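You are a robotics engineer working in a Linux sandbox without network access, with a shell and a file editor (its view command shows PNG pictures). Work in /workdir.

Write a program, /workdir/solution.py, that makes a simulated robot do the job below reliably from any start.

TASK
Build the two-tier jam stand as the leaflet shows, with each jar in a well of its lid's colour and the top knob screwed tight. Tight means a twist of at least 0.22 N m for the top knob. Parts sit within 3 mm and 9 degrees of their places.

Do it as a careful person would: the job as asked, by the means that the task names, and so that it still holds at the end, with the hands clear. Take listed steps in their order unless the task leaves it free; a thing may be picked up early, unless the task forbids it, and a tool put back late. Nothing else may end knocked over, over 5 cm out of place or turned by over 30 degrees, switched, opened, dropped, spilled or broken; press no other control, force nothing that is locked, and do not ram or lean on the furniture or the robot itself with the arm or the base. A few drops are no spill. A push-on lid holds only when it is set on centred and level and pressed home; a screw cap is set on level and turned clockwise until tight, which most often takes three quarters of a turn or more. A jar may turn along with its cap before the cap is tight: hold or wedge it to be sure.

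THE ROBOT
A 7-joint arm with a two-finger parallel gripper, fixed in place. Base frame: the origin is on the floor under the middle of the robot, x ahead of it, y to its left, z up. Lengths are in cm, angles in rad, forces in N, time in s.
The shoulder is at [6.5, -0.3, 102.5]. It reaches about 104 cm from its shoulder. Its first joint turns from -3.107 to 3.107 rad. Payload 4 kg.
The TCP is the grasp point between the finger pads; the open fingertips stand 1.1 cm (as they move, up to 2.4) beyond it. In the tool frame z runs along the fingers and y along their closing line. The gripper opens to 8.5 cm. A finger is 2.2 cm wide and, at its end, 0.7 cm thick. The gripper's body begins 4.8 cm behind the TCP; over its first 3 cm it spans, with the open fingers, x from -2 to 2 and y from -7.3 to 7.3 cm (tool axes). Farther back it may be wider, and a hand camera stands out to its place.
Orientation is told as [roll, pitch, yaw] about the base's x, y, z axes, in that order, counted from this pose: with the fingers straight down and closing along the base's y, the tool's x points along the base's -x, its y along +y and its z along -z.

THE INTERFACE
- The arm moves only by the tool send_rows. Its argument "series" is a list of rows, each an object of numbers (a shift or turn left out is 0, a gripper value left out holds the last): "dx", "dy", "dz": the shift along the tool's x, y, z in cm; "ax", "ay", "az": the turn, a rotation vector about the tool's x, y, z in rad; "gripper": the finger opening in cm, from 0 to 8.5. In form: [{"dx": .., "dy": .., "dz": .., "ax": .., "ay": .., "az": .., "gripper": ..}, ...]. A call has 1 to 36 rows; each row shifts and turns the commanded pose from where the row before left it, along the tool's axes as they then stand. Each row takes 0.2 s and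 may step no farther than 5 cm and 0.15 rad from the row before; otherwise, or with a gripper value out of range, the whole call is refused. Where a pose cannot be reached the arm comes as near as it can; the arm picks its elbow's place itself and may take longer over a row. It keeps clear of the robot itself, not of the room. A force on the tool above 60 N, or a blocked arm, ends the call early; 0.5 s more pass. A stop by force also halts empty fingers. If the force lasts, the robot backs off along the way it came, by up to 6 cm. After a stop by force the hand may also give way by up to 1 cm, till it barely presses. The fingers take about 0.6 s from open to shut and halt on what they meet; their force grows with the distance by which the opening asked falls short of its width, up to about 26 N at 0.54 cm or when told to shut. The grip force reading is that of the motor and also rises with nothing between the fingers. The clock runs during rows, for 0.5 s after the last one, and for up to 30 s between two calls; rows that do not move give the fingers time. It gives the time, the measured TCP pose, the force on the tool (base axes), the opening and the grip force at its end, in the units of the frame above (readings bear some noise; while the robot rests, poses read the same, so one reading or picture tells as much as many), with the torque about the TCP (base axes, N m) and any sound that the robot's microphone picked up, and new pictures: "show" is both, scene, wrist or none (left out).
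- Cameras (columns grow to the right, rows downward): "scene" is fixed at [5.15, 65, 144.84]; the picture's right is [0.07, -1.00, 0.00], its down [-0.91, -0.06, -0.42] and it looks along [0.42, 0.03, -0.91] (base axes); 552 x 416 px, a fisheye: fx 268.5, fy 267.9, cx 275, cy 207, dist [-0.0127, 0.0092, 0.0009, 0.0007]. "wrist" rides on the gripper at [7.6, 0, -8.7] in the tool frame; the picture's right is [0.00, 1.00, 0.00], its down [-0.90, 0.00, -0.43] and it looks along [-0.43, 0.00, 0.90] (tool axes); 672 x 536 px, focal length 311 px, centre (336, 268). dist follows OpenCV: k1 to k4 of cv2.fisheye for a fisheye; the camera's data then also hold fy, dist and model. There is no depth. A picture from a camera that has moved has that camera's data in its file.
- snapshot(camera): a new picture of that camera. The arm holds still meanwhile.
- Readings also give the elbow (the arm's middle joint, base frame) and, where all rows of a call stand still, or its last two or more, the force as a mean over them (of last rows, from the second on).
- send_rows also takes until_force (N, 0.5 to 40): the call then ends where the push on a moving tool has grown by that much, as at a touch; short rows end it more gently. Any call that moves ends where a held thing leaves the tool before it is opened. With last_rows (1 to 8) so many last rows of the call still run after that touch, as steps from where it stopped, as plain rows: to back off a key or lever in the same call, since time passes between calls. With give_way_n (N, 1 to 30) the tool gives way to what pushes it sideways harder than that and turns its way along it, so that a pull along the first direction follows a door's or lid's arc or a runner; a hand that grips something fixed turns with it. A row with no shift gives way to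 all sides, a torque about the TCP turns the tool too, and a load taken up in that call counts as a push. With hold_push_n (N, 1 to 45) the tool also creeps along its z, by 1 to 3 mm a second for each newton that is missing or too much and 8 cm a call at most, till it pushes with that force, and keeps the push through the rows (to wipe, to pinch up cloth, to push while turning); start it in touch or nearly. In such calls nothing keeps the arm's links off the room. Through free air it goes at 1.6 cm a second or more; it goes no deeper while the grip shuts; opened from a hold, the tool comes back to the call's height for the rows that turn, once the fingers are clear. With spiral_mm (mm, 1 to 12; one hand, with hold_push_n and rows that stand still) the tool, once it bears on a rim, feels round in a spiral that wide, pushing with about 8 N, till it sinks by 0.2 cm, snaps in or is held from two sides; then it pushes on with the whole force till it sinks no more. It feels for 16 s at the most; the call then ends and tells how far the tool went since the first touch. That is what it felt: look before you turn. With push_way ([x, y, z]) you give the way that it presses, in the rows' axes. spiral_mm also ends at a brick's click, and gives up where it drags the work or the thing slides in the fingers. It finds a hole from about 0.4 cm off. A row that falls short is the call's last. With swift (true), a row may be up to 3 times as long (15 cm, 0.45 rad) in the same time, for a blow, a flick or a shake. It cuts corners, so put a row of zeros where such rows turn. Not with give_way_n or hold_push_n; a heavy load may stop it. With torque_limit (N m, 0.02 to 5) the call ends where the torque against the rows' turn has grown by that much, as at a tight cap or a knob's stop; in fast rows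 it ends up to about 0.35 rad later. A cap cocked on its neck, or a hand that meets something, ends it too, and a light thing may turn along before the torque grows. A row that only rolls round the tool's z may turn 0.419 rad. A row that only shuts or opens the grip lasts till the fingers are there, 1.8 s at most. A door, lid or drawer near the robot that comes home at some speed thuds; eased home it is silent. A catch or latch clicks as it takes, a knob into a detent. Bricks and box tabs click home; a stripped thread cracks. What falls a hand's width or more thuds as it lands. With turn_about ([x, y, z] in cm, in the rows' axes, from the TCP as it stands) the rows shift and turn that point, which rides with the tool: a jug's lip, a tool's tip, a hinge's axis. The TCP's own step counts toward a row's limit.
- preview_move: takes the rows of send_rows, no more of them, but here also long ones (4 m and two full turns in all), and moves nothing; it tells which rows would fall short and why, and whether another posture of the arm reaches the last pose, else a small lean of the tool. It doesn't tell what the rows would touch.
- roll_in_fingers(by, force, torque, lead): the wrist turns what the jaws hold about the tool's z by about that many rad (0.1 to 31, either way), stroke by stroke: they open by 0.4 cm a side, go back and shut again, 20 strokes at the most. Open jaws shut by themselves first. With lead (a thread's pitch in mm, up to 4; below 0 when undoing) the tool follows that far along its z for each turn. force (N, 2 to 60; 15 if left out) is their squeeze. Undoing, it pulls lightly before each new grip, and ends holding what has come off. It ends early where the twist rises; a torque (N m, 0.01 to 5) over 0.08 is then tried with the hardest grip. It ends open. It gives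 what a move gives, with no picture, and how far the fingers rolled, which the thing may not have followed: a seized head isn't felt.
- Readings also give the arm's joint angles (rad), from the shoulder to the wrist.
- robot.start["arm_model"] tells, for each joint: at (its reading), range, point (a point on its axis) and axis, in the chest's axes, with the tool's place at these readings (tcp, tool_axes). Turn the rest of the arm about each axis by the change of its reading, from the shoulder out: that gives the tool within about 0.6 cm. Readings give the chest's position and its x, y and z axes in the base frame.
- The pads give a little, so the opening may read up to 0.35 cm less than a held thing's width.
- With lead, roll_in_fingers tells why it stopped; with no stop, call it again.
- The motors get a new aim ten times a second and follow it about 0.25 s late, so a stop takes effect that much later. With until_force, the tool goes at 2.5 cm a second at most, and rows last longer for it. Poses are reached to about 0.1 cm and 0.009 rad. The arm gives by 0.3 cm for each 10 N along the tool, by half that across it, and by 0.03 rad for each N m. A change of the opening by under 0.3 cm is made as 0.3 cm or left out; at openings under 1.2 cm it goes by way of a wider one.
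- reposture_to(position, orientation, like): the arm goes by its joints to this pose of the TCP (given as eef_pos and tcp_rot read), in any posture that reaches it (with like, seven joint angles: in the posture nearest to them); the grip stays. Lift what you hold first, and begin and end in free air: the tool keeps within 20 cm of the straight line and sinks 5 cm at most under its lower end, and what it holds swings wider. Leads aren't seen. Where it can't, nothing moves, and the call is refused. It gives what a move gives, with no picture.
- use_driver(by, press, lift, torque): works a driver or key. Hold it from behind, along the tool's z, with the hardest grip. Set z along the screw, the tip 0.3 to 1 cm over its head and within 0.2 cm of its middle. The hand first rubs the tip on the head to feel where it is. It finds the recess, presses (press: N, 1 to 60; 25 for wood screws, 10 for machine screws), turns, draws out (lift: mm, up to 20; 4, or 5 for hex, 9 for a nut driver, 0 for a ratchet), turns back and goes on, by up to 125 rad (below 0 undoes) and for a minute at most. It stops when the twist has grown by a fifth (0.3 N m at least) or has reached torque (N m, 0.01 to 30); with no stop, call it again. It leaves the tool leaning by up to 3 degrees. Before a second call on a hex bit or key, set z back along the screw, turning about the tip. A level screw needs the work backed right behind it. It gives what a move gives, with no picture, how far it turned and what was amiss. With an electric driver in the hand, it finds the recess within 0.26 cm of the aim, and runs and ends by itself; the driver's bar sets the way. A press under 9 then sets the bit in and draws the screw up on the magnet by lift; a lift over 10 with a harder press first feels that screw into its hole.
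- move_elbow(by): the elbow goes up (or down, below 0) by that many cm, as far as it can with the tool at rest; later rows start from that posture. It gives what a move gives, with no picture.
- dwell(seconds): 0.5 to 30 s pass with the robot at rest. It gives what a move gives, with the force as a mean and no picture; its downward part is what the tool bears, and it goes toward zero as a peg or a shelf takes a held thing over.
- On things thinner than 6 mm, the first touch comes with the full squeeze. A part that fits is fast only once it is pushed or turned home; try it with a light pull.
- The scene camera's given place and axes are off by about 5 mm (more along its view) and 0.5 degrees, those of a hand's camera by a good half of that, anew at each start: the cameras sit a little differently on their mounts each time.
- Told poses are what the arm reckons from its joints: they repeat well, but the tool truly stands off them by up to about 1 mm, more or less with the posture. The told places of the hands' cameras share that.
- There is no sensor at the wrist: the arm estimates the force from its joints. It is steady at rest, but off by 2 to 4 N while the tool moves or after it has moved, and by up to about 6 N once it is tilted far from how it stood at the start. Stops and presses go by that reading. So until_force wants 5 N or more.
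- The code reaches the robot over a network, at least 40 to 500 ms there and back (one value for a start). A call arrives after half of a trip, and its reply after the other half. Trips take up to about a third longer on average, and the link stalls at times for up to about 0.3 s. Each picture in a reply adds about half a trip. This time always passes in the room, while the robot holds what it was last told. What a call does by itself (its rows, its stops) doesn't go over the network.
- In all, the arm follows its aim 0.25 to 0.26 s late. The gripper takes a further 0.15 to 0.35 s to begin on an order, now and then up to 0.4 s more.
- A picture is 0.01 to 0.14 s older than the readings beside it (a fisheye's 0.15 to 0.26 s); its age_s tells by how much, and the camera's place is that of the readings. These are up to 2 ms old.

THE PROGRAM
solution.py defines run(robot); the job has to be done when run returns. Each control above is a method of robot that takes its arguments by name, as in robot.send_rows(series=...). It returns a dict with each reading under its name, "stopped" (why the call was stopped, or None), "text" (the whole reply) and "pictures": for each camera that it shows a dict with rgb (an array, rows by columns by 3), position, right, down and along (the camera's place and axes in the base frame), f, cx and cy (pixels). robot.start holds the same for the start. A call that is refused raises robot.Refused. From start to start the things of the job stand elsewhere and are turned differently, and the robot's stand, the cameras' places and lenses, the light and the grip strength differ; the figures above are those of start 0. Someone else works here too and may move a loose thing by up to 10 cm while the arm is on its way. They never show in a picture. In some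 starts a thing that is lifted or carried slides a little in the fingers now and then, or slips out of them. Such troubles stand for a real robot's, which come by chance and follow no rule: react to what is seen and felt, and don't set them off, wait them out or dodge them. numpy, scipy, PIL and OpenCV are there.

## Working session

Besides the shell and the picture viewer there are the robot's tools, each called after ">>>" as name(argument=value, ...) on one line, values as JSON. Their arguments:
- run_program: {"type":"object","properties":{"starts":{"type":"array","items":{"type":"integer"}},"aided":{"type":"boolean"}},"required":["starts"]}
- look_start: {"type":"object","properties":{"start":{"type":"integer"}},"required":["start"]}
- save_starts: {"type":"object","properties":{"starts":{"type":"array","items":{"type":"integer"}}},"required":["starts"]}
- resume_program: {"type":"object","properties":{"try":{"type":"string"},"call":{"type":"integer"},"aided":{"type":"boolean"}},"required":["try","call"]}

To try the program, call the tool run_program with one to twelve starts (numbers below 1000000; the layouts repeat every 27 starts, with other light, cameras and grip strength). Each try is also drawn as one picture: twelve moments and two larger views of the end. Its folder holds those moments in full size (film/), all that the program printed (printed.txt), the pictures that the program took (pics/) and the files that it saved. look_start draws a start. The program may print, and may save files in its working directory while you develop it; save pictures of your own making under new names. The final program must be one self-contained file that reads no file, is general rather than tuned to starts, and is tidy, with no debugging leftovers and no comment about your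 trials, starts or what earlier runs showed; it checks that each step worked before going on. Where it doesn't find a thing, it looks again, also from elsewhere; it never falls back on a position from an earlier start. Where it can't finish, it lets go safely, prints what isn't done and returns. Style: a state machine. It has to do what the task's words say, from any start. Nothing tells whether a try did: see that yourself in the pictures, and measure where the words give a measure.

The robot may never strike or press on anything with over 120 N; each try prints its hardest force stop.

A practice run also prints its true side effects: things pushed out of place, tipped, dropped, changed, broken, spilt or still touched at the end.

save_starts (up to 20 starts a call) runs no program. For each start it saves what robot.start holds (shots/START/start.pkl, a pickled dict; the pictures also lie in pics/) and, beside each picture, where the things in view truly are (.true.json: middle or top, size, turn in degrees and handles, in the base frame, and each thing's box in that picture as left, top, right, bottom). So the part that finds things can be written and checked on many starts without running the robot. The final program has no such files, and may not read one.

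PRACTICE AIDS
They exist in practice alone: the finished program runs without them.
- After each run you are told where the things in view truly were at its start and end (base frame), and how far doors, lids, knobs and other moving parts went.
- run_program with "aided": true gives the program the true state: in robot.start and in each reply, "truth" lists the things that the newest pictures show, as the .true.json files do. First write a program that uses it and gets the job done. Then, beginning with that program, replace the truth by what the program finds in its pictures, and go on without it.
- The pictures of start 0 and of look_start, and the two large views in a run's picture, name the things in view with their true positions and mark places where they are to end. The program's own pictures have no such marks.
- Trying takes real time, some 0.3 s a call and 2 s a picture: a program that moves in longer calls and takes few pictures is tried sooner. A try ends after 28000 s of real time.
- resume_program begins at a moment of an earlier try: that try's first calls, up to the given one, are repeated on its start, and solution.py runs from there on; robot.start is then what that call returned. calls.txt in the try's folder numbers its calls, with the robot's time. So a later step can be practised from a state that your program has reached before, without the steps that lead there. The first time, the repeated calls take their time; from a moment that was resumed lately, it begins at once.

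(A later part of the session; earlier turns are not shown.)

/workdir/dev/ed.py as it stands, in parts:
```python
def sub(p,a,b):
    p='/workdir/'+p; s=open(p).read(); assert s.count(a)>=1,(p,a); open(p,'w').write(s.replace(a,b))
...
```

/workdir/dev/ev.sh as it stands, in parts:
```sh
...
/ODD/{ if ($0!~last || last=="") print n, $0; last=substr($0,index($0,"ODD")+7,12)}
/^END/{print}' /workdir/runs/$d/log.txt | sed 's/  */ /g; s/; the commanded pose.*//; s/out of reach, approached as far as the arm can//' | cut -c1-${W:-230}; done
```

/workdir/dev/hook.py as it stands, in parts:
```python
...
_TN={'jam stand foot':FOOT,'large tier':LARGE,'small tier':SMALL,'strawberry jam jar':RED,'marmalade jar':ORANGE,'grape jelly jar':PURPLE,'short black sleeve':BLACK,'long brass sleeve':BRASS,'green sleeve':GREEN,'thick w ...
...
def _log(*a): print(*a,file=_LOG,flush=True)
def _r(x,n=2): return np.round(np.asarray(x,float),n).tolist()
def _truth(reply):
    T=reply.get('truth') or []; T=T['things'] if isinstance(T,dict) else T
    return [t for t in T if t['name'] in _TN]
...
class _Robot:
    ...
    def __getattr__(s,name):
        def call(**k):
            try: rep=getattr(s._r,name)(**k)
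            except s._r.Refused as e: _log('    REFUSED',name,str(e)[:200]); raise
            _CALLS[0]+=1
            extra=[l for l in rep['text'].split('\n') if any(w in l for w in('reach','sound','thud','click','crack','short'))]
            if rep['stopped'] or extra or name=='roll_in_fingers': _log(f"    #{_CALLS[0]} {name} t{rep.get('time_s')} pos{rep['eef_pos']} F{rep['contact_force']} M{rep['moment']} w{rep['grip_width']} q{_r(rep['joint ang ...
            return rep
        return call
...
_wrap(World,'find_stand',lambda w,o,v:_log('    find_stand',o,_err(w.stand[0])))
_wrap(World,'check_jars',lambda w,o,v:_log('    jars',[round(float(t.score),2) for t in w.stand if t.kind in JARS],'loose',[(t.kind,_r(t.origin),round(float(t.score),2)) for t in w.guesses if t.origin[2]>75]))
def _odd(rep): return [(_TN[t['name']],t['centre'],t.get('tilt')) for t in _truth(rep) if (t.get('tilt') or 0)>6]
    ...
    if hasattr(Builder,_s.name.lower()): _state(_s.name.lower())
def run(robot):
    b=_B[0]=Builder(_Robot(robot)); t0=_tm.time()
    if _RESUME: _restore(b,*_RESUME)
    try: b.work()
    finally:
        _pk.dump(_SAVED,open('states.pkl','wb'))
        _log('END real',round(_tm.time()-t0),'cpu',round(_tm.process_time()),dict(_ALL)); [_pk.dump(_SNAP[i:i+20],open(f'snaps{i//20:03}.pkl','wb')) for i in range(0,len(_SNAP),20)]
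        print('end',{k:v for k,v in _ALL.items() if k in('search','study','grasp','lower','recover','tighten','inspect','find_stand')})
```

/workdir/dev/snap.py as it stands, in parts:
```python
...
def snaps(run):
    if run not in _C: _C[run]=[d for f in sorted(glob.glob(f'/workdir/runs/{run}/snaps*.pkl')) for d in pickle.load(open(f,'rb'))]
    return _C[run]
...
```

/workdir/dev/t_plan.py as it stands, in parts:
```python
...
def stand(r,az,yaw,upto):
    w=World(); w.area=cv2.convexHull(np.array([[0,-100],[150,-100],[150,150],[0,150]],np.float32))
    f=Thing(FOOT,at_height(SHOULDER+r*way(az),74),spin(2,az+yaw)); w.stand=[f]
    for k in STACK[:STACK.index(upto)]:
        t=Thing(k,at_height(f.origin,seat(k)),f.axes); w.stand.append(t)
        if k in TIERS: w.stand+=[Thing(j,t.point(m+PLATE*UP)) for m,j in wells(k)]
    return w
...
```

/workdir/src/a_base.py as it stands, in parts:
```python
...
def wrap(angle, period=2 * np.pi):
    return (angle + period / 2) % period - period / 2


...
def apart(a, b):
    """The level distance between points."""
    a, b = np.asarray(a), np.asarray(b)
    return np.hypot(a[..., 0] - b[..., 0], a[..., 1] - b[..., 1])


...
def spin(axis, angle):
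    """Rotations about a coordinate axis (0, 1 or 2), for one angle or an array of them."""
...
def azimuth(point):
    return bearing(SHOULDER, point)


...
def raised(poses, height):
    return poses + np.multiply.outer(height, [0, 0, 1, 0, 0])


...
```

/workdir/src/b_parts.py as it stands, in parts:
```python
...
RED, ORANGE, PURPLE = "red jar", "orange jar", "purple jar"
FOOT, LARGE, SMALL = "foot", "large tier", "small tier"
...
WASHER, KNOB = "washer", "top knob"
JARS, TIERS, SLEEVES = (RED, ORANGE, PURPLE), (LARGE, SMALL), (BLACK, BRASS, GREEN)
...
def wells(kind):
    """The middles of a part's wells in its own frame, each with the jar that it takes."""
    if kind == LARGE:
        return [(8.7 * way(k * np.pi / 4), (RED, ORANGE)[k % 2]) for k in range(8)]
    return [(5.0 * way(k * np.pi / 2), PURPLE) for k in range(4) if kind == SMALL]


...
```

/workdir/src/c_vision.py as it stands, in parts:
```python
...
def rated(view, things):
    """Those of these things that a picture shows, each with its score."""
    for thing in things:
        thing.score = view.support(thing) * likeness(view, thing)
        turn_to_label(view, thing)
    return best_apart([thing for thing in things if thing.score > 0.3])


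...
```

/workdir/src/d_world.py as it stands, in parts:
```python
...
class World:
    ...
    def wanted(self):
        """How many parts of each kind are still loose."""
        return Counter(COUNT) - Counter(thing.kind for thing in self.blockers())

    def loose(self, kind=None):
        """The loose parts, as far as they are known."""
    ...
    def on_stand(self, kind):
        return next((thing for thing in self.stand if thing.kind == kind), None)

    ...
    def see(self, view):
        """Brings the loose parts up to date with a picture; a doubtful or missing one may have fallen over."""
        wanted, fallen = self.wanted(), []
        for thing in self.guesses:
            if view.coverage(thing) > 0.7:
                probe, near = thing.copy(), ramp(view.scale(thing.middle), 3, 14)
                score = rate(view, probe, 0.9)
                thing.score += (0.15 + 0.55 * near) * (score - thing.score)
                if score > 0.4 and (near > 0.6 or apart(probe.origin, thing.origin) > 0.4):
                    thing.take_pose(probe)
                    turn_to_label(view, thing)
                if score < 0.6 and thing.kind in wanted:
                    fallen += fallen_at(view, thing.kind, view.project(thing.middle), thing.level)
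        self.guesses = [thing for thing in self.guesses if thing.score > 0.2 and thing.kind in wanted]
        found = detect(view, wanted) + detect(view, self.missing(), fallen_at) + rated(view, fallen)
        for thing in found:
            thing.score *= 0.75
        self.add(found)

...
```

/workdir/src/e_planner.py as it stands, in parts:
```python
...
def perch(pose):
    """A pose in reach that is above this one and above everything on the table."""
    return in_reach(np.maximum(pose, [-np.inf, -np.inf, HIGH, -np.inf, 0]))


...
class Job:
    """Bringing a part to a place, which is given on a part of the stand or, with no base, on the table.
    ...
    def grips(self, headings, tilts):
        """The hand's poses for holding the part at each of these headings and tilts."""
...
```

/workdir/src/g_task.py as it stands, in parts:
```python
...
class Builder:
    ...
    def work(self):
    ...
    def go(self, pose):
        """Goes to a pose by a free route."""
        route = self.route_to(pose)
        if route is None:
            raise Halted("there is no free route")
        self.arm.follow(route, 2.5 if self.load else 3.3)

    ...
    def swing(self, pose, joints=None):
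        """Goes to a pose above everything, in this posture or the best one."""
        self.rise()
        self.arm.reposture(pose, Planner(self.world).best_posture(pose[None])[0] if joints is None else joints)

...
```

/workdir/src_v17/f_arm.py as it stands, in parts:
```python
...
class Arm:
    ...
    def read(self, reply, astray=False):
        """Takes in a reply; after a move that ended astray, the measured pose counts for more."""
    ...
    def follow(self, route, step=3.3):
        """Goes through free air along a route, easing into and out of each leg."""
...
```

```bash
cd /workdir && cat > /tmp/e8.py <<'EOF'
exec(open('/workdir/dev/ed.py').read())
sub('src/d_world.py','wanted, fallen = self.wanted(), []','wanted, loose, fallen = self.wanted(), self.loose(), []')
sub('src/d_world.py','if score < 0.6 and thing.kind in wanted:','if score < 0.6 and thing in loose:')
sub('src/c_vision.py','''[thing for thing in things if thing.score > 0.3])''','''[thing for thing in things if thing.score > (0.3 if thing.upright else 0.4)])''')
sub('dev/hook.py','''for t in w.guesses if t.origin[2]>75]''','''for t in w.guesses if t.level>74.4]''')
sub('dev/hook.py','''            _CALLS[0]+=1
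''','''            _CALLS[0]+=1
            if name=='roll_in_fingers' and rep['stopped']: _log('    TEXT',rep['text'][rep['text'].find('fingers rolled'):].replace('\\n',' | '))
''')
sub('dev/hook.py','''    try: b.work()
''','''    try: b.work(); _final(b)
''')
sub('dev/hook.py','''def run(robot):''','''def _final(b):
    w,arm=b.world,b.arm
    if b.twists<2: return
    T={}
    for d in _SNAP[-3:]:
        for t in _truth(d['reply']): T[t['name'],tuple(np.round(np.array(t['centre'])/.5))]=t
    tiers={_TN[t['name']]:t for t in T.values() if _TN[t['name']] in TIERS}; out=[]
    for t in T.values():
        k=_TN[t['name']]; tier=tiers.get(SMALL if k==PURPLE else LARGE)
        if k in JARS and tier:
            c=np.array(tier['centre']); out.append(min(float(apart(t['centre'],c+spin(2,np.radians(tier['yaw']))@m)) for m,j in wells(_TN[tier['name']]) if j==k))
    _log('FINAL jar offsets',_r(sorted(out)),'tilts',max(t.get('tilt') or 0 for t in T.values()) if T else None)
    if not _MEASURE: return
    knob=w.on_stand(KNOB); b.job=Job(knob,knob,w.stand[0]); pose=b.job.grips([azimuth(knob.origin)+.5],[0.0])[0]
    b.swing(perch(pose)); b.go(raised(pose,2.5)); arm.follow([pose])
    def turn(n,a,tag):
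        r=[]
        for _ in range(n):
            rep=b.robot.send_rows(series=[{'az':a},{},{},{}]); r.append((round(float(wrap(rep['tcp_rot'][2]-y0)),3),rep['moment'][2]))
        _log('TWIST',tag,r)
    y0=arm.reply['tcp_rot'][2]
    turn(4,-.02,'free back'); turn(4,.02,'free on'); b.robot.send_rows(series=[{'gripper':0.0}]); turn(10,-.015,'undo'); turn(14,.015,'on'); b.robot.send_rows(series=[{'gripper':5.0}]); b.robot.send_rows(series=[{'dz':-3}]*3)
_MEASURE=True
def run(robot):''')
EOF
python /tmp/e8.py; sed -i 's#/^END/{print}#/^END|^FINAL/{print}#' dev/ev.sh; ./build.sh hook; mkdir -p keep; for d in runs/025*; do mkdir -p keep/$(basename $d); cp $d/snaps*.pkl $d/log.txt keep/$(basename $d)/; done; sed -i "s#sorted(glob.glob(f'/workdir/runs/{run}/snaps\*.pkl'))#sorted(glob.glob(f'/workdir/runs/{run}/snaps*.pkl') or glob.glob(f'/workdir/keep/{run}/snaps*.pkl'))#" dev/snap.py; grep -n glob dev/snap.py
```

```text
2419 solution.py
4:    if run not in _C: _C[run]=[d for f in sorted(glob.glob(f'/workdir/runs/{run}/snaps*.pkl') or glob.glob(f'/workdir/keep/{run}/snaps*.pkl')) for d in pickle.load(open(f,'rb'))]
```

>>> run_program(starts=[7,8,9,10,11,12,13,14], aided=true)

```text
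start 7: the program ran to its end; ended at 333 s after 166 calls; force stops 0; side effects: none; picture: runs/026_start7/film.png
truly, at the start (base frame, cm): jam stand foot middle [55.9, 52.1, 84.3], turned -114.0 degrees; large tier middle [37.9, 72.2, 75.4], turned -124.0 degrees; small tier middle [89.0, 27.6, 75.4], turned 109.0 degrees; strawberry jam jar middle [76.4, -3.3, 76.1], turned 171.0 degrees; marmalade jar middle [64.4, 21.1, 76.1], turned 58.0 degrees; strawberry jam jar middle [40.3, 46.6, 76.1], turned -10.0 degrees; marmalade jar middle [54.5, 25.5, 76.1], turned 126.0 degrees; strawberry jam jar middle [59.5, 15.4, 76.1], turned -136.0 degrees; marmalade jar middle [68.7, 34.9, 76.1], turned 27.0 degrees; strawberry jam jar middle [66.0, 11.3, 76.1], turned 89.0 degrees; marmalade jar middle [96.9, 7.6, 76.1], turned 146.0 degrees; grape jelly jar middle [43.4, 37.9, 76.1], turned -83.0 degrees; grape jelly jar middle [72.9, 5.3, 76.1], turned -89.0 degrees; grape jelly jar middle [62.8, 30.2, 76.1], turned 139.0 degrees; grape jelly jar middle [72.5, 23.8, 76.1], turned -35.0 degrees; short black sleeve middle [15.8, 57.4, 75.0], turned 11.0 degrees
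truly, at the end (base frame, cm): jam stand foot middle [48.7, 44.7, 84.3], turned -143.0 degrees; large tier middle [37.9, 72.2, 75.4], turned -124.0 degrees; small tier middle [89.0, 27.6, 75.4], turned 109.0 degrees; strawberry jam jar middle [76.4, -3.3, 76.1], turned 171.0 degrees; marmalade jar middle [64.4, 21.1, 76.1], turned 58.0 degrees; strawberry jam jar middle [34.0, 56.1, 76.1], turned 0.0 degrees; marmalade jar middle [54.5, 25.5, 76.1], turned 126.0 degrees; strawberry jam jar middle [59.5, 15.4, 76.1], turned -136.0 degrees; marmalade jar middle [68.7, 34.9, 76.1], turned 27.0 degrees; strawberry jam jar middle [66.0, 11.3, 76.1], turned 89.0 degrees; marmalade jar middle [96.9, 7.6, 76.1], turned 146.0 degrees; grape jelly jar middle [30.0, 44.1, 76.1], turned -66.0 degrees; grape jelly jar middle [72.9, 5.3, 76.1], turned -89.0 degrees; grape jelly jar middle [62.8, 30.2, 76.1], turned 139.0 degrees; grape jelly jar middle [72.5, 23.8, 76.1], turned -35.0 degrees; short black sleeve middle [15.8, 57.4, 75.0], turned 11.0 degrees
CARRY: there is no way to the place
CARRY: there is no way to the place
CARRY: there is no way to the place
CARRY: there is no way to the place
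CARRY: there is no way to the place
CARRY: there is no way to the place
CARRY: there is no way to the place
CARRY: there is no way to the place
CARRY: there is no way to the place
CARRY: there is no way to the place
CARRY: there is no way to the place
Not done: not on the stand: 4 x red jar, 4 x orange jar, 4 x purple jar, 1 x foot, 1 x large tier, 1 x small tier, 1 x black sleeve, 1 x brass sleeve, 1 x green sleeve, 1 x washer, 1 x top knob; the knob is not tight
end {'study': 1, 'grasp': 4, 'lower': 6, 'recover': 10}

start 8: the program ran to its end; ended at 1730 s after 611 calls; force stops 0; side effects: none; picture: runs/026_start8/film.png
truly, at the start (base frame, cm): jam stand foot middle [52.6, 43.7, 84.3], turned -39.0 degrees; large tier middle [30.7, 64.9, 75.4], turned 44.0 degrees; small tier middle [73.5, 25.4, 75.4], turned -30.0 degrees; strawberry jam jar middle [46.2, 14.2, 76.1], turned 138.0 degrees; marmalade jar middle [58.4, 17.2, 76.1], turned -69.0 degrees; strawberry jam jar middle [87.8, 13.4, 76.1], turned -147.0 degrees; marmalade jar middle [52.5, 7.6, 76.1], turned 167.0 degrees; strawberry jam jar middle [38.5, 22.4, 76.1], turned 169.0 degrees; marmalade jar middle [76.1, -11.6, 76.1], turned 109.0 degrees; strawberry jam jar middle [69.8, 0.5, 76.1], turned 176.0 degrees; marmalade jar middle [61.8, 9.3, 76.1], turned -74.0 degrees; grape jelly jar middle [54.0, 26.0, 76.1], turned 113.0 degrees; grape jelly jar middle [79.7, -3.7, 76.1], turned -58.0 degrees; grape jelly jar middle [43.0, 36.0, 76.1], turned 173.0 degrees; grape jelly jar middle [85.8, 4.4, 76.1], turned 164.0 degrees; short black sleeve middle [28.2, 40.4, 75.0], turned -127.0 degrees
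truly, at the end (base frame, cm): large tier middle [48.4, 41.1, 79.4], turned 59.0 degrees; small tier middle [48.3, 41.1, 87.4], turned -32.0 degrees; strawberry jam jar middle [55.8, 36.5, 80.8], turned 170.0 degrees; marmalade jar middle [56.8, 43.1, 80.8], turned -31.0 degrees; strawberry jam jar middle [43.9, 33.7, 80.8], turned -146.0 degrees; marmalade jar middle [46.2, 49.6, 80.8], turned 178.0 degrees; strawberry jam jar middle [52.9, 48.5, 80.8], turned 168.0 degrees; marmalade jar middle [39.9, 39.0, 80.8], turned 164.0 degrees; strawberry jam jar middle [41.0, 45.7, 80.8], turned -132.0 degrees; marmalade jar middle [50.4, 32.7, 80.8], turned -46.0 degrees; grape jelly jar middle [50.9, 45.4, 88.8], turned -168.0 degrees; grape jelly jar middle [45.7, 36.9, 88.8], turned 9.0 degrees; grape jelly jar middle [52.5, 38.4, 88.8], turned 139.0 degrees; grape jelly jar middle [44.2, 43.8, 88.8], turned 164.0 degrees; green sleeve middle [48.4, 41.1, 90.5], turned -144.0 degrees; thick washer middle [48.4, 41.1, 92.6], turned 177.0 degrees
The stand is built, with each jar in its well and the knob tight.
end {'study': 2, 'grasp': 22, 'lower': 22, 'inspect': 3, 'tighten': 12}

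start 9: the program ran to its end; ended at 1637 s after 587 calls; force stops 0; side effects: none; picture: runs/026_start9/film.png
truly, at the start (base frame, cm): jam stand foot middle [40.0, 43.2, 84.3], turned 149.0 degrees; large tier middle [23.1, 64.7, 75.4], turned -81.0 degrees; small tier middle [78.2, 36.3, 75.4], turned 66.0 degrees; strawberry jam jar middle [62.2, 26.1, 76.1], turned -131.0 degrees; marmalade jar middle [58.1, 9.5, 76.1], turned -2.0 degrees; strawberry jam jar middle [55.8, 51.4, 76.1], turned 138.0 degrees; marmalade jar middle [46.5, 9.9, 76.1], turned -89.0 degrees; strawberry jam jar middle [69.3, 2.3, 76.1], turned -172.0 degrees; marmalade jar middle [57.5, 34.5, 76.1], turned 33.0 degrees; strawberry jam jar middle [70.6, 12.2, 76.1], turned -127.0 degrees; marmalade jar middle [63.8, 15.3, 76.1], turned 140.0 degrees; grape jelly jar middle [49.7, 17.4, 76.1], turned 6.0 degrees; grape jelly jar middle [36.5, 27.6, 76.1], turned -124.0 degrees; grape jelly jar middle [61.5, 45.4, 76.1], turned -90.0 degrees; grape jelly jar middle [44.4, 26.7, 76.1], turned 133.0 degrees; short black sleeve middle [13.2, 42.3, 75.0], turned -115.0 degrees
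truly, at the end (base frame, cm): large tier middle [40.1, 43.2, 79.4], turned -31.0 degrees; small tier middle [40.0, 43.2, 87.4], turned 148.0 degrees; strawberry jam jar middle [47.5, 38.7, 80.8], turned -98.0 degrees; marmalade jar middle [42.1, 34.8, 80.8], turned -12.0 degrees; strawberry jam jar middle [44.5, 50.6, 80.8], turned 99.0 degrees; marmalade jar middle [38.1, 51.7, 80.8], turned -74.0 degrees; strawberry jam jar middle [35.5, 35.8, 80.8], turned -154.0 degrees; marmalade jar middle [48.4, 45.2, 80.8], turned 15.0 degrees; strawberry jam jar middle [32.7, 47.7, 80.8], turned -91.0 degrees; marmalade jar middle [31.6, 41.2, 80.8], turned -177.0 degrees; grape jelly jar middle [37.5, 39.0, 88.8], turned 36.0 degrees; grape jelly jar middle [42.7, 47.5, 88.8], turned -131.0 degrees; grape jelly jar middle [35.8, 45.9, 88.8], turned -102.0 degrees; grape jelly jar middle [44.3, 40.6, 88.8], turned -169.0 degrees; green sleeve middle [40.1, 43.2, 90.5], turned -31.0 degrees; thick washer middle [40.1, 43.3, 92.6], turned -14.0 degrees
The stand is built, with each jar in its well and the knob tight.
end {'study': 1, 'grasp': 21, 'lower': 21, 'inspect': 3, 'tighten': 12}

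start 10: the program ran to its end; ended at 1695 s after 590 calls; force stops 0; side effects: none; picture: runs/026_start10/film.png
truly, at the start (base frame, cm): jam stand foot middle [22.0, 42.9, 84.3], turned 63.0 degrees; large tier middle [17.6, 73.4, 75.4], turned 45.0 degrees; small tier middle [54.2, 45.4, 75.4], turned -40.0 degrees; strawberry jam jar middle [37.5, 39.3, 76.1], turned -131.0 degrees; marmalade jar middle [69.5, 42.4, 76.1], turned 88.0 degrees; strawberry jam jar middle [37.8, 30.7, 76.1], turned 53.0 degrees; marmalade jar middle [42.4, 25.1, 76.1], turned -43.0 degrees; strawberry jam jar middle [28.7, 59.0, 76.1], turned 60.0 degrees; marmalade jar middle [51.5, 22.0, 76.1], turned -37.0 degrees; strawberry jam jar middle [63.8, 24.2, 76.1], turned -110.0 degrees; marmalade jar middle [34.7, 23.8, 76.1], turned -35.0 degrees; grape jelly jar middle [7.9, 50.1, 76.1], turned 55.0 degrees; grape jelly jar middle [53.2, 8.8, 76.1], turned -27.0 degrees; grape jelly jar middle [31.1, 32.8, 76.1], turned -52.0 degrees; grape jelly jar middle [44.9, 14.2, 76.1], turned 163.0 degrees; short black sleeve middle [-1.6, 52.4, 75.0], turned -31.0 degrees
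truly, at the end (base frame, cm): large tier middle [22.1, 42.9, 79.4], turned 65.0 degrees; small tier middle [22.1, 42.9, 87.4], turned 64.0 degrees; strawberry jam jar middle [25.7, 50.8, 80.8], turned -83.0 degrees; marmalade jar middle [25.0, 34.8, 80.8], turned 86.0 degrees; strawberry jam jar middle [29.9, 39.2, 80.8], turned 85.0 degrees; marmalade jar middle [30.2, 45.9, 80.8], turned -14.0 degrees; strawberry jam jar middle [14.2, 46.6, 80.8], turned 58.0 degrees; marmalade jar middle [13.9, 39.9, 80.8], turned 19.0 degrees; marmalade jar middle [19.1, 51.2, 80.8], turned -12.0 degrees; grape jelly jar middle [24.2, 47.4, 88.8], turned 6.0 degrees; grape jelly jar middle [19.9, 38.4, 88.8], turned 32.0 degrees; grape jelly jar middle [17.6, 45.0, 88.8], turned 17.0 degrees; grape jelly jar middle [26.6, 40.7, 88.8], turned -124.0 degrees; green sleeve middle [22.0, 42.9, 90.5], turned -158.0 degrees; thick washer middle [22.1, 43.0, 92.6], turned -39.0 degrees; top knob middle [22.0, 42.9, 94.8], turned -74.0 degrees
The stand is built, with each jar in its well and the knob tight.
end {'study': 1, 'grasp': 20, 'lower': 20, 'inspect': 3, 'tighten': 14}

start 11: the program ran to its end; ended at 1624 s after 658 calls; force stops 0; side effects: none; picture: runs/026_start11/film.png
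truly, at the start (base frame, cm): jam stand foot middle [51.2, 56.3, 84.3], turned 62.0 degrees; large tier middle [25.8, 72.2, 75.4], turned -50.0 degrees; small tier middle [73.9, 48.7, 75.4], turned -64.0 degrees; strawberry jam jar middle [64.5, 13.1, 76.1], turned 104.0 degrees; marmalade jar middle [70.7, 31.1, 76.1], turned -48.0 degrees; strawberry jam jar middle [23.9, 50.6, 76.1], turned -123.0 degrees; marmalade jar middle [70.7, 7.3, 76.1], turned 9.0 degrees; strawberry jam jar middle [57.0, 33.3, 76.1], turned 133.0 degrees; marmalade jar middle [63.6, 25.4, 76.1], turned -175.0 degrees; strawberry jam jar middle [53.5, 19.7, 76.1], turned 175.0 degrees; marmalade jar middle [39.9, 33.3, 76.1], turned 136.0 degrees; grape jelly jar middle [32.3, 40.4, 76.1], turned -140.0 degrees; grape jelly jar middle [54.8, 41.9, 76.1], turned 139.0 degrees; grape jelly jar middle [46.8, 29.4, 76.1], turned 169.0 degrees; grape jelly jar middle [82.0, 33.9, 76.1], turned -78.0 degrees; short black sleeve middle [32.3, 51.4, 75.0], turned 154.0 degrees
truly, at the end (base frame, cm): large tier middle [44.6, 50.0, 79.4], turned -38.0 degrees; small tier middle [44.6, 50.0, 87.4], turned -40.0 degrees; strawberry jam jar middle [39.4, 43.2, 80.8], turned 115.0 degrees; marmalade jar middle [36.1, 48.9, 80.8], turned -15.0 degrees; strawberry jam jar middle [50.0, 56.9, 80.8], turned -141.0 degrees; marmalade jar middle [45.7, 41.4, 80.8], turned 53.0 degrees; strawberry jam jar middle [37.8, 55.3, 80.8], turned 146.0 degrees; marmalade jar middle [53.2, 51.1, 80.8], turned -136.0 degrees; strawberry jam jar middle [51.4, 44.7, 80.8], turned -132.0 degrees; marmalade jar middle [43.5, 58.7, 80.8], turned 133.0 degrees; grape jelly jar middle [47.8, 53.8, 88.8], turned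 -140.0 degrees; grape jelly jar middle [48.5, 46.9, 88.8], turned 166.0 degrees; grape jelly jar middle [40.8, 53.1, 88.8], turned -139.0 degrees; grape jelly jar middle [41.5, 46.2, 88.8], turned -50.0 degrees; green sleeve middle [44.6, 50.1, 90.5], turned 52.0 degrees; thick washer middle [44.6, 50.1, 92.6], turned 98.0 degrees
CARRY: stopped in row 17: the held thing left the tool; the commanded pose is now the measured one
The washer has slipped out of the fingers.
The stand is built, with each jar in its well and the knob tight.
end {'study': 3, 'grasp': 25, 'lower': 24, 'find_stand': 1, 'inspect': 3, 'recover': 1, 'search': 1, 'tighten': 11}

start 12: the program ran to its end; ended at 358 s after 153 calls; force stops 0; side effects: none; picture: runs/026_start12/film.png
truly, at the start (base frame, cm): jam stand foot middle [64.8, 27.6, 84.3], turned -96.0 degrees; large tier middle [62.2, 55.5, 75.4], turned -94.0 degrees; small tier middle [62.4, -1.2, 75.4], turned -83.0 degrees; strawberry jam jar middle [35.5, -14.5, 76.1], turned 134.0 degrees; marmalade jar middle [69.9, -20.4, 76.1], turned -62.0 degrees; strawberry jam jar middle [50.7, 33.7, 76.1], turned -5.0 degrees; marmalade jar middle [50.0, 17.3, 76.1], turned -178.0 degrees; strawberry jam jar middle [66.5, 13.0, 76.1], turned -8.0 degrees; marmalade jar middle [59.4, -16.9, 76.1], turned -111.0 degrees; strawberry jam jar middle [45.2, -30.7, 76.1], turned -141.0 degrees; marmalade jar middle [38.1, 16.6, 76.1], turned 112.0 degrees; grape jelly jar middle [36.5, 7.8, 76.1], turned 161.0 degrees; grape jelly jar middle [49.8, 7.4, 76.1], turned 77.0 degrees; grape jelly jar middle [50.8, -0.9, 76.1], turned -91.0 degrees; grape jelly jar middle [44.9, -7.2, 76.1], turned -106.0 degrees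; short black sleeve middle [46.3, 66.3, 75.0], turned -94.0 degrees
truly, at the end (base frame, cm): jam stand foot middle [57.8, 30.7, 84.3], turned -74.0 degrees; large tier middle [38.2, 37.9, 77.6], turned -140.0 degrees; small tier middle [62.4, -1.2, 75.4], turned -83.0 degrees; strawberry jam jar middle [35.5, -14.5, 76.1], turned 134.0 degrees; marmalade jar middle [69.9, -20.4, 76.1], turned -62.0 degrees; strawberry jam jar middle [44.2, 48.2, 76.1], turned 10.0 degrees; marmalade jar middle [50.0, 17.3, 76.1], turned -178.0 degrees; strawberry jam jar middle [66.5, 13.0, 76.1], turned -8.0 degrees; marmalade jar middle [59.4, -16.9, 76.1], turned -111.0 degrees; strawberry jam jar middle [45.2, -30.7, 76.1], turned -141.0 degrees; marmalade jar middle [38.1, 16.6, 76.1], turned 112.0 degrees; grape jelly jar middle [36.5, 7.8, 76.1], turned 161.0 degrees; grape jelly jar middle [49.8, 7.4, 76.1], turned 77.0 degrees; grape jelly jar middle [50.8, -0.9, 76.1], turned -91.0 degrees; grape jelly jar middle [44.9, -7.2, 76.1], turned -106.0 degrees; short black sleeve middle [57.8, 30.8, 77.0], turned -143.0 degrees
CARRY: there is no way to the place
CARRY: there is no way to the place
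CARRY: there is no way to the place
CARRY: there is no way to the place
CARRY: there is no way to the place
CARRY: there is no way to the place
CARRY: there is no way to the place
CARRY: there is no way to the place
CARRY: there is no way to the place
CARRY: there is no way to the place
CARRY: there is no way to the place
Not done: not on the stand: 4 x red jar, 4 x orange jar, 4 x purple jar, 1 x large tier, 1 x small tier, 1 x brass sleeve, 1 x green sleeve, 1 x washer, 1 x top knob; the knob is not tight
end {'study': 2, 'grasp': 5, 'lower': 5, 'recover': 10}

start 13: the program ran to its end; ended at 1739 s after 594 calls; force stops 0; side effects: none; picture: runs/026_start13/film.png
truly, at the start (base frame, cm): jam stand foot middle [49.6, 47.9, 84.3], turned -143.0 degrees; large tier middle [24.9, 65.0, 75.4], turned 33.0 degrees; small tier middle [73.8, 32.3, 75.4], turned -129.0 degrees; strawberry jam jar middle [82.2, 19.1, 76.1], turned 133.0 degrees; marmalade jar middle [76.4, -1.7, 76.1], turned -123.0 degrees; strawberry jam jar middle [57.0, 26.7, 76.1], turned 6.0 degrees; marmalade jar middle [61.5, 19.8, 76.1], turned -44.0 degrees; strawberry jam jar middle [68.4, 47.2, 76.1], turned 7.0 degrees; marmalade jar middle [68.6, 16.4, 76.1], turned -136.0 degrees; strawberry jam jar middle [71.8, 5.4, 76.1], turned 4.0 degrees; marmalade jar middle [39.0, 32.5, 76.1], turned 43.0 degrees; grape jelly jar middle [49.6, 20.6, 76.1], turned -30.0 degrees; grape jelly jar middle [80.2, 8.2, 76.1], turned -35.0 degrees; grape jelly jar middle [47.5, 29.1, 76.1], turned 102.0 degrees; grape jelly jar middle [61.7, 38.2, 76.1], turned -124.0 degrees; short black sleeve middle [37.3, 53.0, 75.0], turned 78.0 degrees
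truly, at the end (base frame, cm): large tier middle [49.6, 47.8, 79.4], turned 37.0 degrees; small tier middle [49.6, 47.9, 87.4], turned -53.0 degrees; strawberry jam jar middle [54.9, 41.0, 80.8], turned 161.0 degrees; marmalade jar middle [48.4, 39.3, 80.8], turned -64.0 degrees; strawberry jam jar middle [44.3, 54.7, 80.8], turned 18.0 degrees; marmalade jar middle [58.2, 46.6, 80.8], turned 12.0 degrees; strawberry jam jar middle [56.5, 53.1, 80.8], turned 60.0 degrees; marmalade jar middle [40.9, 49.0, 80.8], turned -96.0 degrees; strawberry jam jar middle [42.7, 42.6, 80.8], turned 76.0 degrees; marmalade jar middle [50.7, 56.4, 80.8], turned 39.0 degrees; grape jelly jar middle [52.6, 43.9, 88.8], turned 33.0 degrees; grape jelly jar middle [45.7, 45.0, 88.8], turned 7.0 degrees; grape jelly jar middle [46.7, 51.9, 88.8], turned 149.0 degrees; grape jelly jar middle [53.6, 50.9, 88.8], turned 157.0 degrees; green sleeve middle [49.6, 47.9, 90.5], turned -166.0 degrees; thick washer middle [49.6, 47.8, 92.6], turned -75.0 degrees
CARRY: stopped in row 11: the held thing left the tool; the commanded pose is now the measured one
The large tier has slipped out of the fingers.
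CARRY: stopped in row 17: the held thing left the tool; the commanded pose is now the measured one
The orange jar has slipped out of the fingers.
The stand is built, with each jar in its well and the knob tight.
end {'study': 1, 'grasp': 21, 'lower': 19, 'recover': 2, 'search': 3, 'inspect': 3, 'tighten': 11}

start 14: the program ran to its end; ended at 206 s after 100 calls; force stops 0; side effects: none; picture: runs/026_start14/film.png
truly, at the start (base frame, cm): jam stand foot middle [49.3, 53.4, 84.3], turned -150.0 degrees; large tier middle [28.1, 65.9, 75.4], turned -47.0 degrees; small tier middle [67.4, 41.6, 75.4], turned -8.0 degrees; strawberry jam jar middle [64.4, 19.7, 76.1], turned -137.0 degrees; marmalade jar middle [72.9, 22.7, 76.1], turned 133.0 degrees; strawberry jam jar middle [55.4, 29.8, 76.1], turned -108.0 degrees; marmalade jar middle [52.6, 21.2, 76.1], turned -25.0 degrees; strawberry jam jar middle [48.6, 36.5, 76.1], turned -134.0 degrees; marmalade jar middle [40.4, 33.2, 76.1], turned 118.0 degrees; strawberry jam jar middle [67.6, 10.1, 76.1], turned 87.0 degrees; marmalade jar middle [87.7, 34.0, 76.1], turned -19.0 degrees; grape jelly jar middle [45.7, 28.0, 76.1], turned 154.0 degrees; grape jelly jar middle [79.8, 15.4, 76.1], turned 152.0 degrees; grape jelly jar middle [76.5, 8.9, 76.1], turned 83.0 degrees; grape jelly jar middle [72.0, 4.0, 76.1], turned 154.0 degrees; short black sleeve middle [6.0, 66.9, 75.0], turned -180.0 degrees
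truly, at the end (base frame, cm): jam stand foot middle [43.4, 51.5, 84.3], turned -142.0 degrees; large tier middle [28.1, 65.9, 75.4], turned -47.0 degrees; small tier middle [67.4, 41.6, 75.4], turned -8.0 degrees; strawberry jam jar middle [64.4, 19.7, 76.1], turned -137.0 degrees; marmalade jar middle [72.9, 22.7, 76.1], turned 133.0 degrees; strawberry jam jar middle [55.4, 29.8, 76.1], turned -108.0 degrees; marmalade jar middle [52.6, 21.2, 76.1], turned -25.0 degrees; strawberry jam jar middle [48.6, 36.5, 76.1], turned -134.0 degrees; marmalade jar middle [40.4, 33.2, 76.1], turned 118.0 degrees; strawberry jam jar middle [67.6, 10.1, 76.1], turned 87.0 degrees; marmalade jar middle [87.7, 34.0, 76.1], turned -19.0 degrees; grape jelly jar middle [45.7, 28.0, 76.1], turned 154.0 degrees; grape jelly jar middle [79.8, 15.4, 76.1], turned 152.0 degrees; grape jelly jar middle [76.5, 8.9, 76.1], turned 83.0 degrees; grape jelly jar middle [72.0, 4.0, 76.1], turned 154.0 degrees; short black sleeve middle [6.0, 66.9, 75.0], turned -180.0 degrees
CARRY: there is no way to the place
CARRY: there is no way to the place
CARRY: there is no way to the place
CARRY: there is no way to the place
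CARRY: there is no way to the place
CARRY: there is no way to the place
CARRY: there is no way to the place
CARRY: there is no way to the place
CARRY: there is no way to the place
CARRY: there is no way to the place
CARRY: there is no way to the place
Not done: not on the stand: 4 x red jar, 4 x orange jar, 4 x purple jar, 1 x foot, 1 x large tier, 1 x small tier, 1 x black sleeve, 1 x brass sleeve, 1 x green sleeve, 1 x washer, 1 x top knob; the knob is not tight
end {'study': 1, 'grasp': 2, 'lower': 3, 'recover': 10}
```

```bash
cd /workdir && ls runs | tail -20 && cat dev/ev.sh && wc -l src/* && mkdir -p keep && for s in 7 12 14; do cp -r runs/026_start$s keep/ ; done; ls keep
```

```text
019_start3
020_start5
021_start5
022_start5
023_start0
023_start2
024_start0
024_start2
025_start3
025_start4
025_start5
025_start6
026_start10
026_start11
026_start12
026_start13
026_start14
026_start7
026_start8
026_start9
#!/bin/sh
# events of interest in runs
for d in "$@"; do echo "=== $d"; awk '
/JOB/{job=$2" "$3" "($4=="ASIDE"?"aside":"")" "$(NF-2); n++}
/^[A-Z_]+ #/{st=$1; call=$2}
/ slid /{ if ($NF>0.3) print n, job, "SLID", $0}
/left the tool|out of reach|thud|crack|truth of load|find_stand|confirms False|stand False|missing \{.[a-z]|loose \[\(/{print n, job, st, call, $0}
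/lowered/{ for(i=1;i<=NF;i++) if($i=="goal") g=$(i+1); if (g>0.3 && job !~ /knob|foot/) print n, job, $0}
/ODD/{ if ($0!~last || last=="") print n, $0; last=substr($0,index($0,"ODD")+7,12)}
/^END|^FINAL/{print}' /workdir/runs/$d/log.txt | sed 's/  */ /g; s/; the commanded pose.*//; s/out of reach, approached as far as the arm can//' | cut -c1-${W:-230}; done
   180 src/a_base.py
   245 src/b_parts.py
   462 src/c_vision.py
   296 src/d_world.py
   561 src/e_planner.py
    99 src/f_arm.py
   460 src/g_task.py
  2303 total
014_start0
015_start2
015_start3
015_start4
023_start2
024_start0
024_start2
025_start3
025_start4
025_start5
025_start6
026_start12
026_start14
026_start7
```

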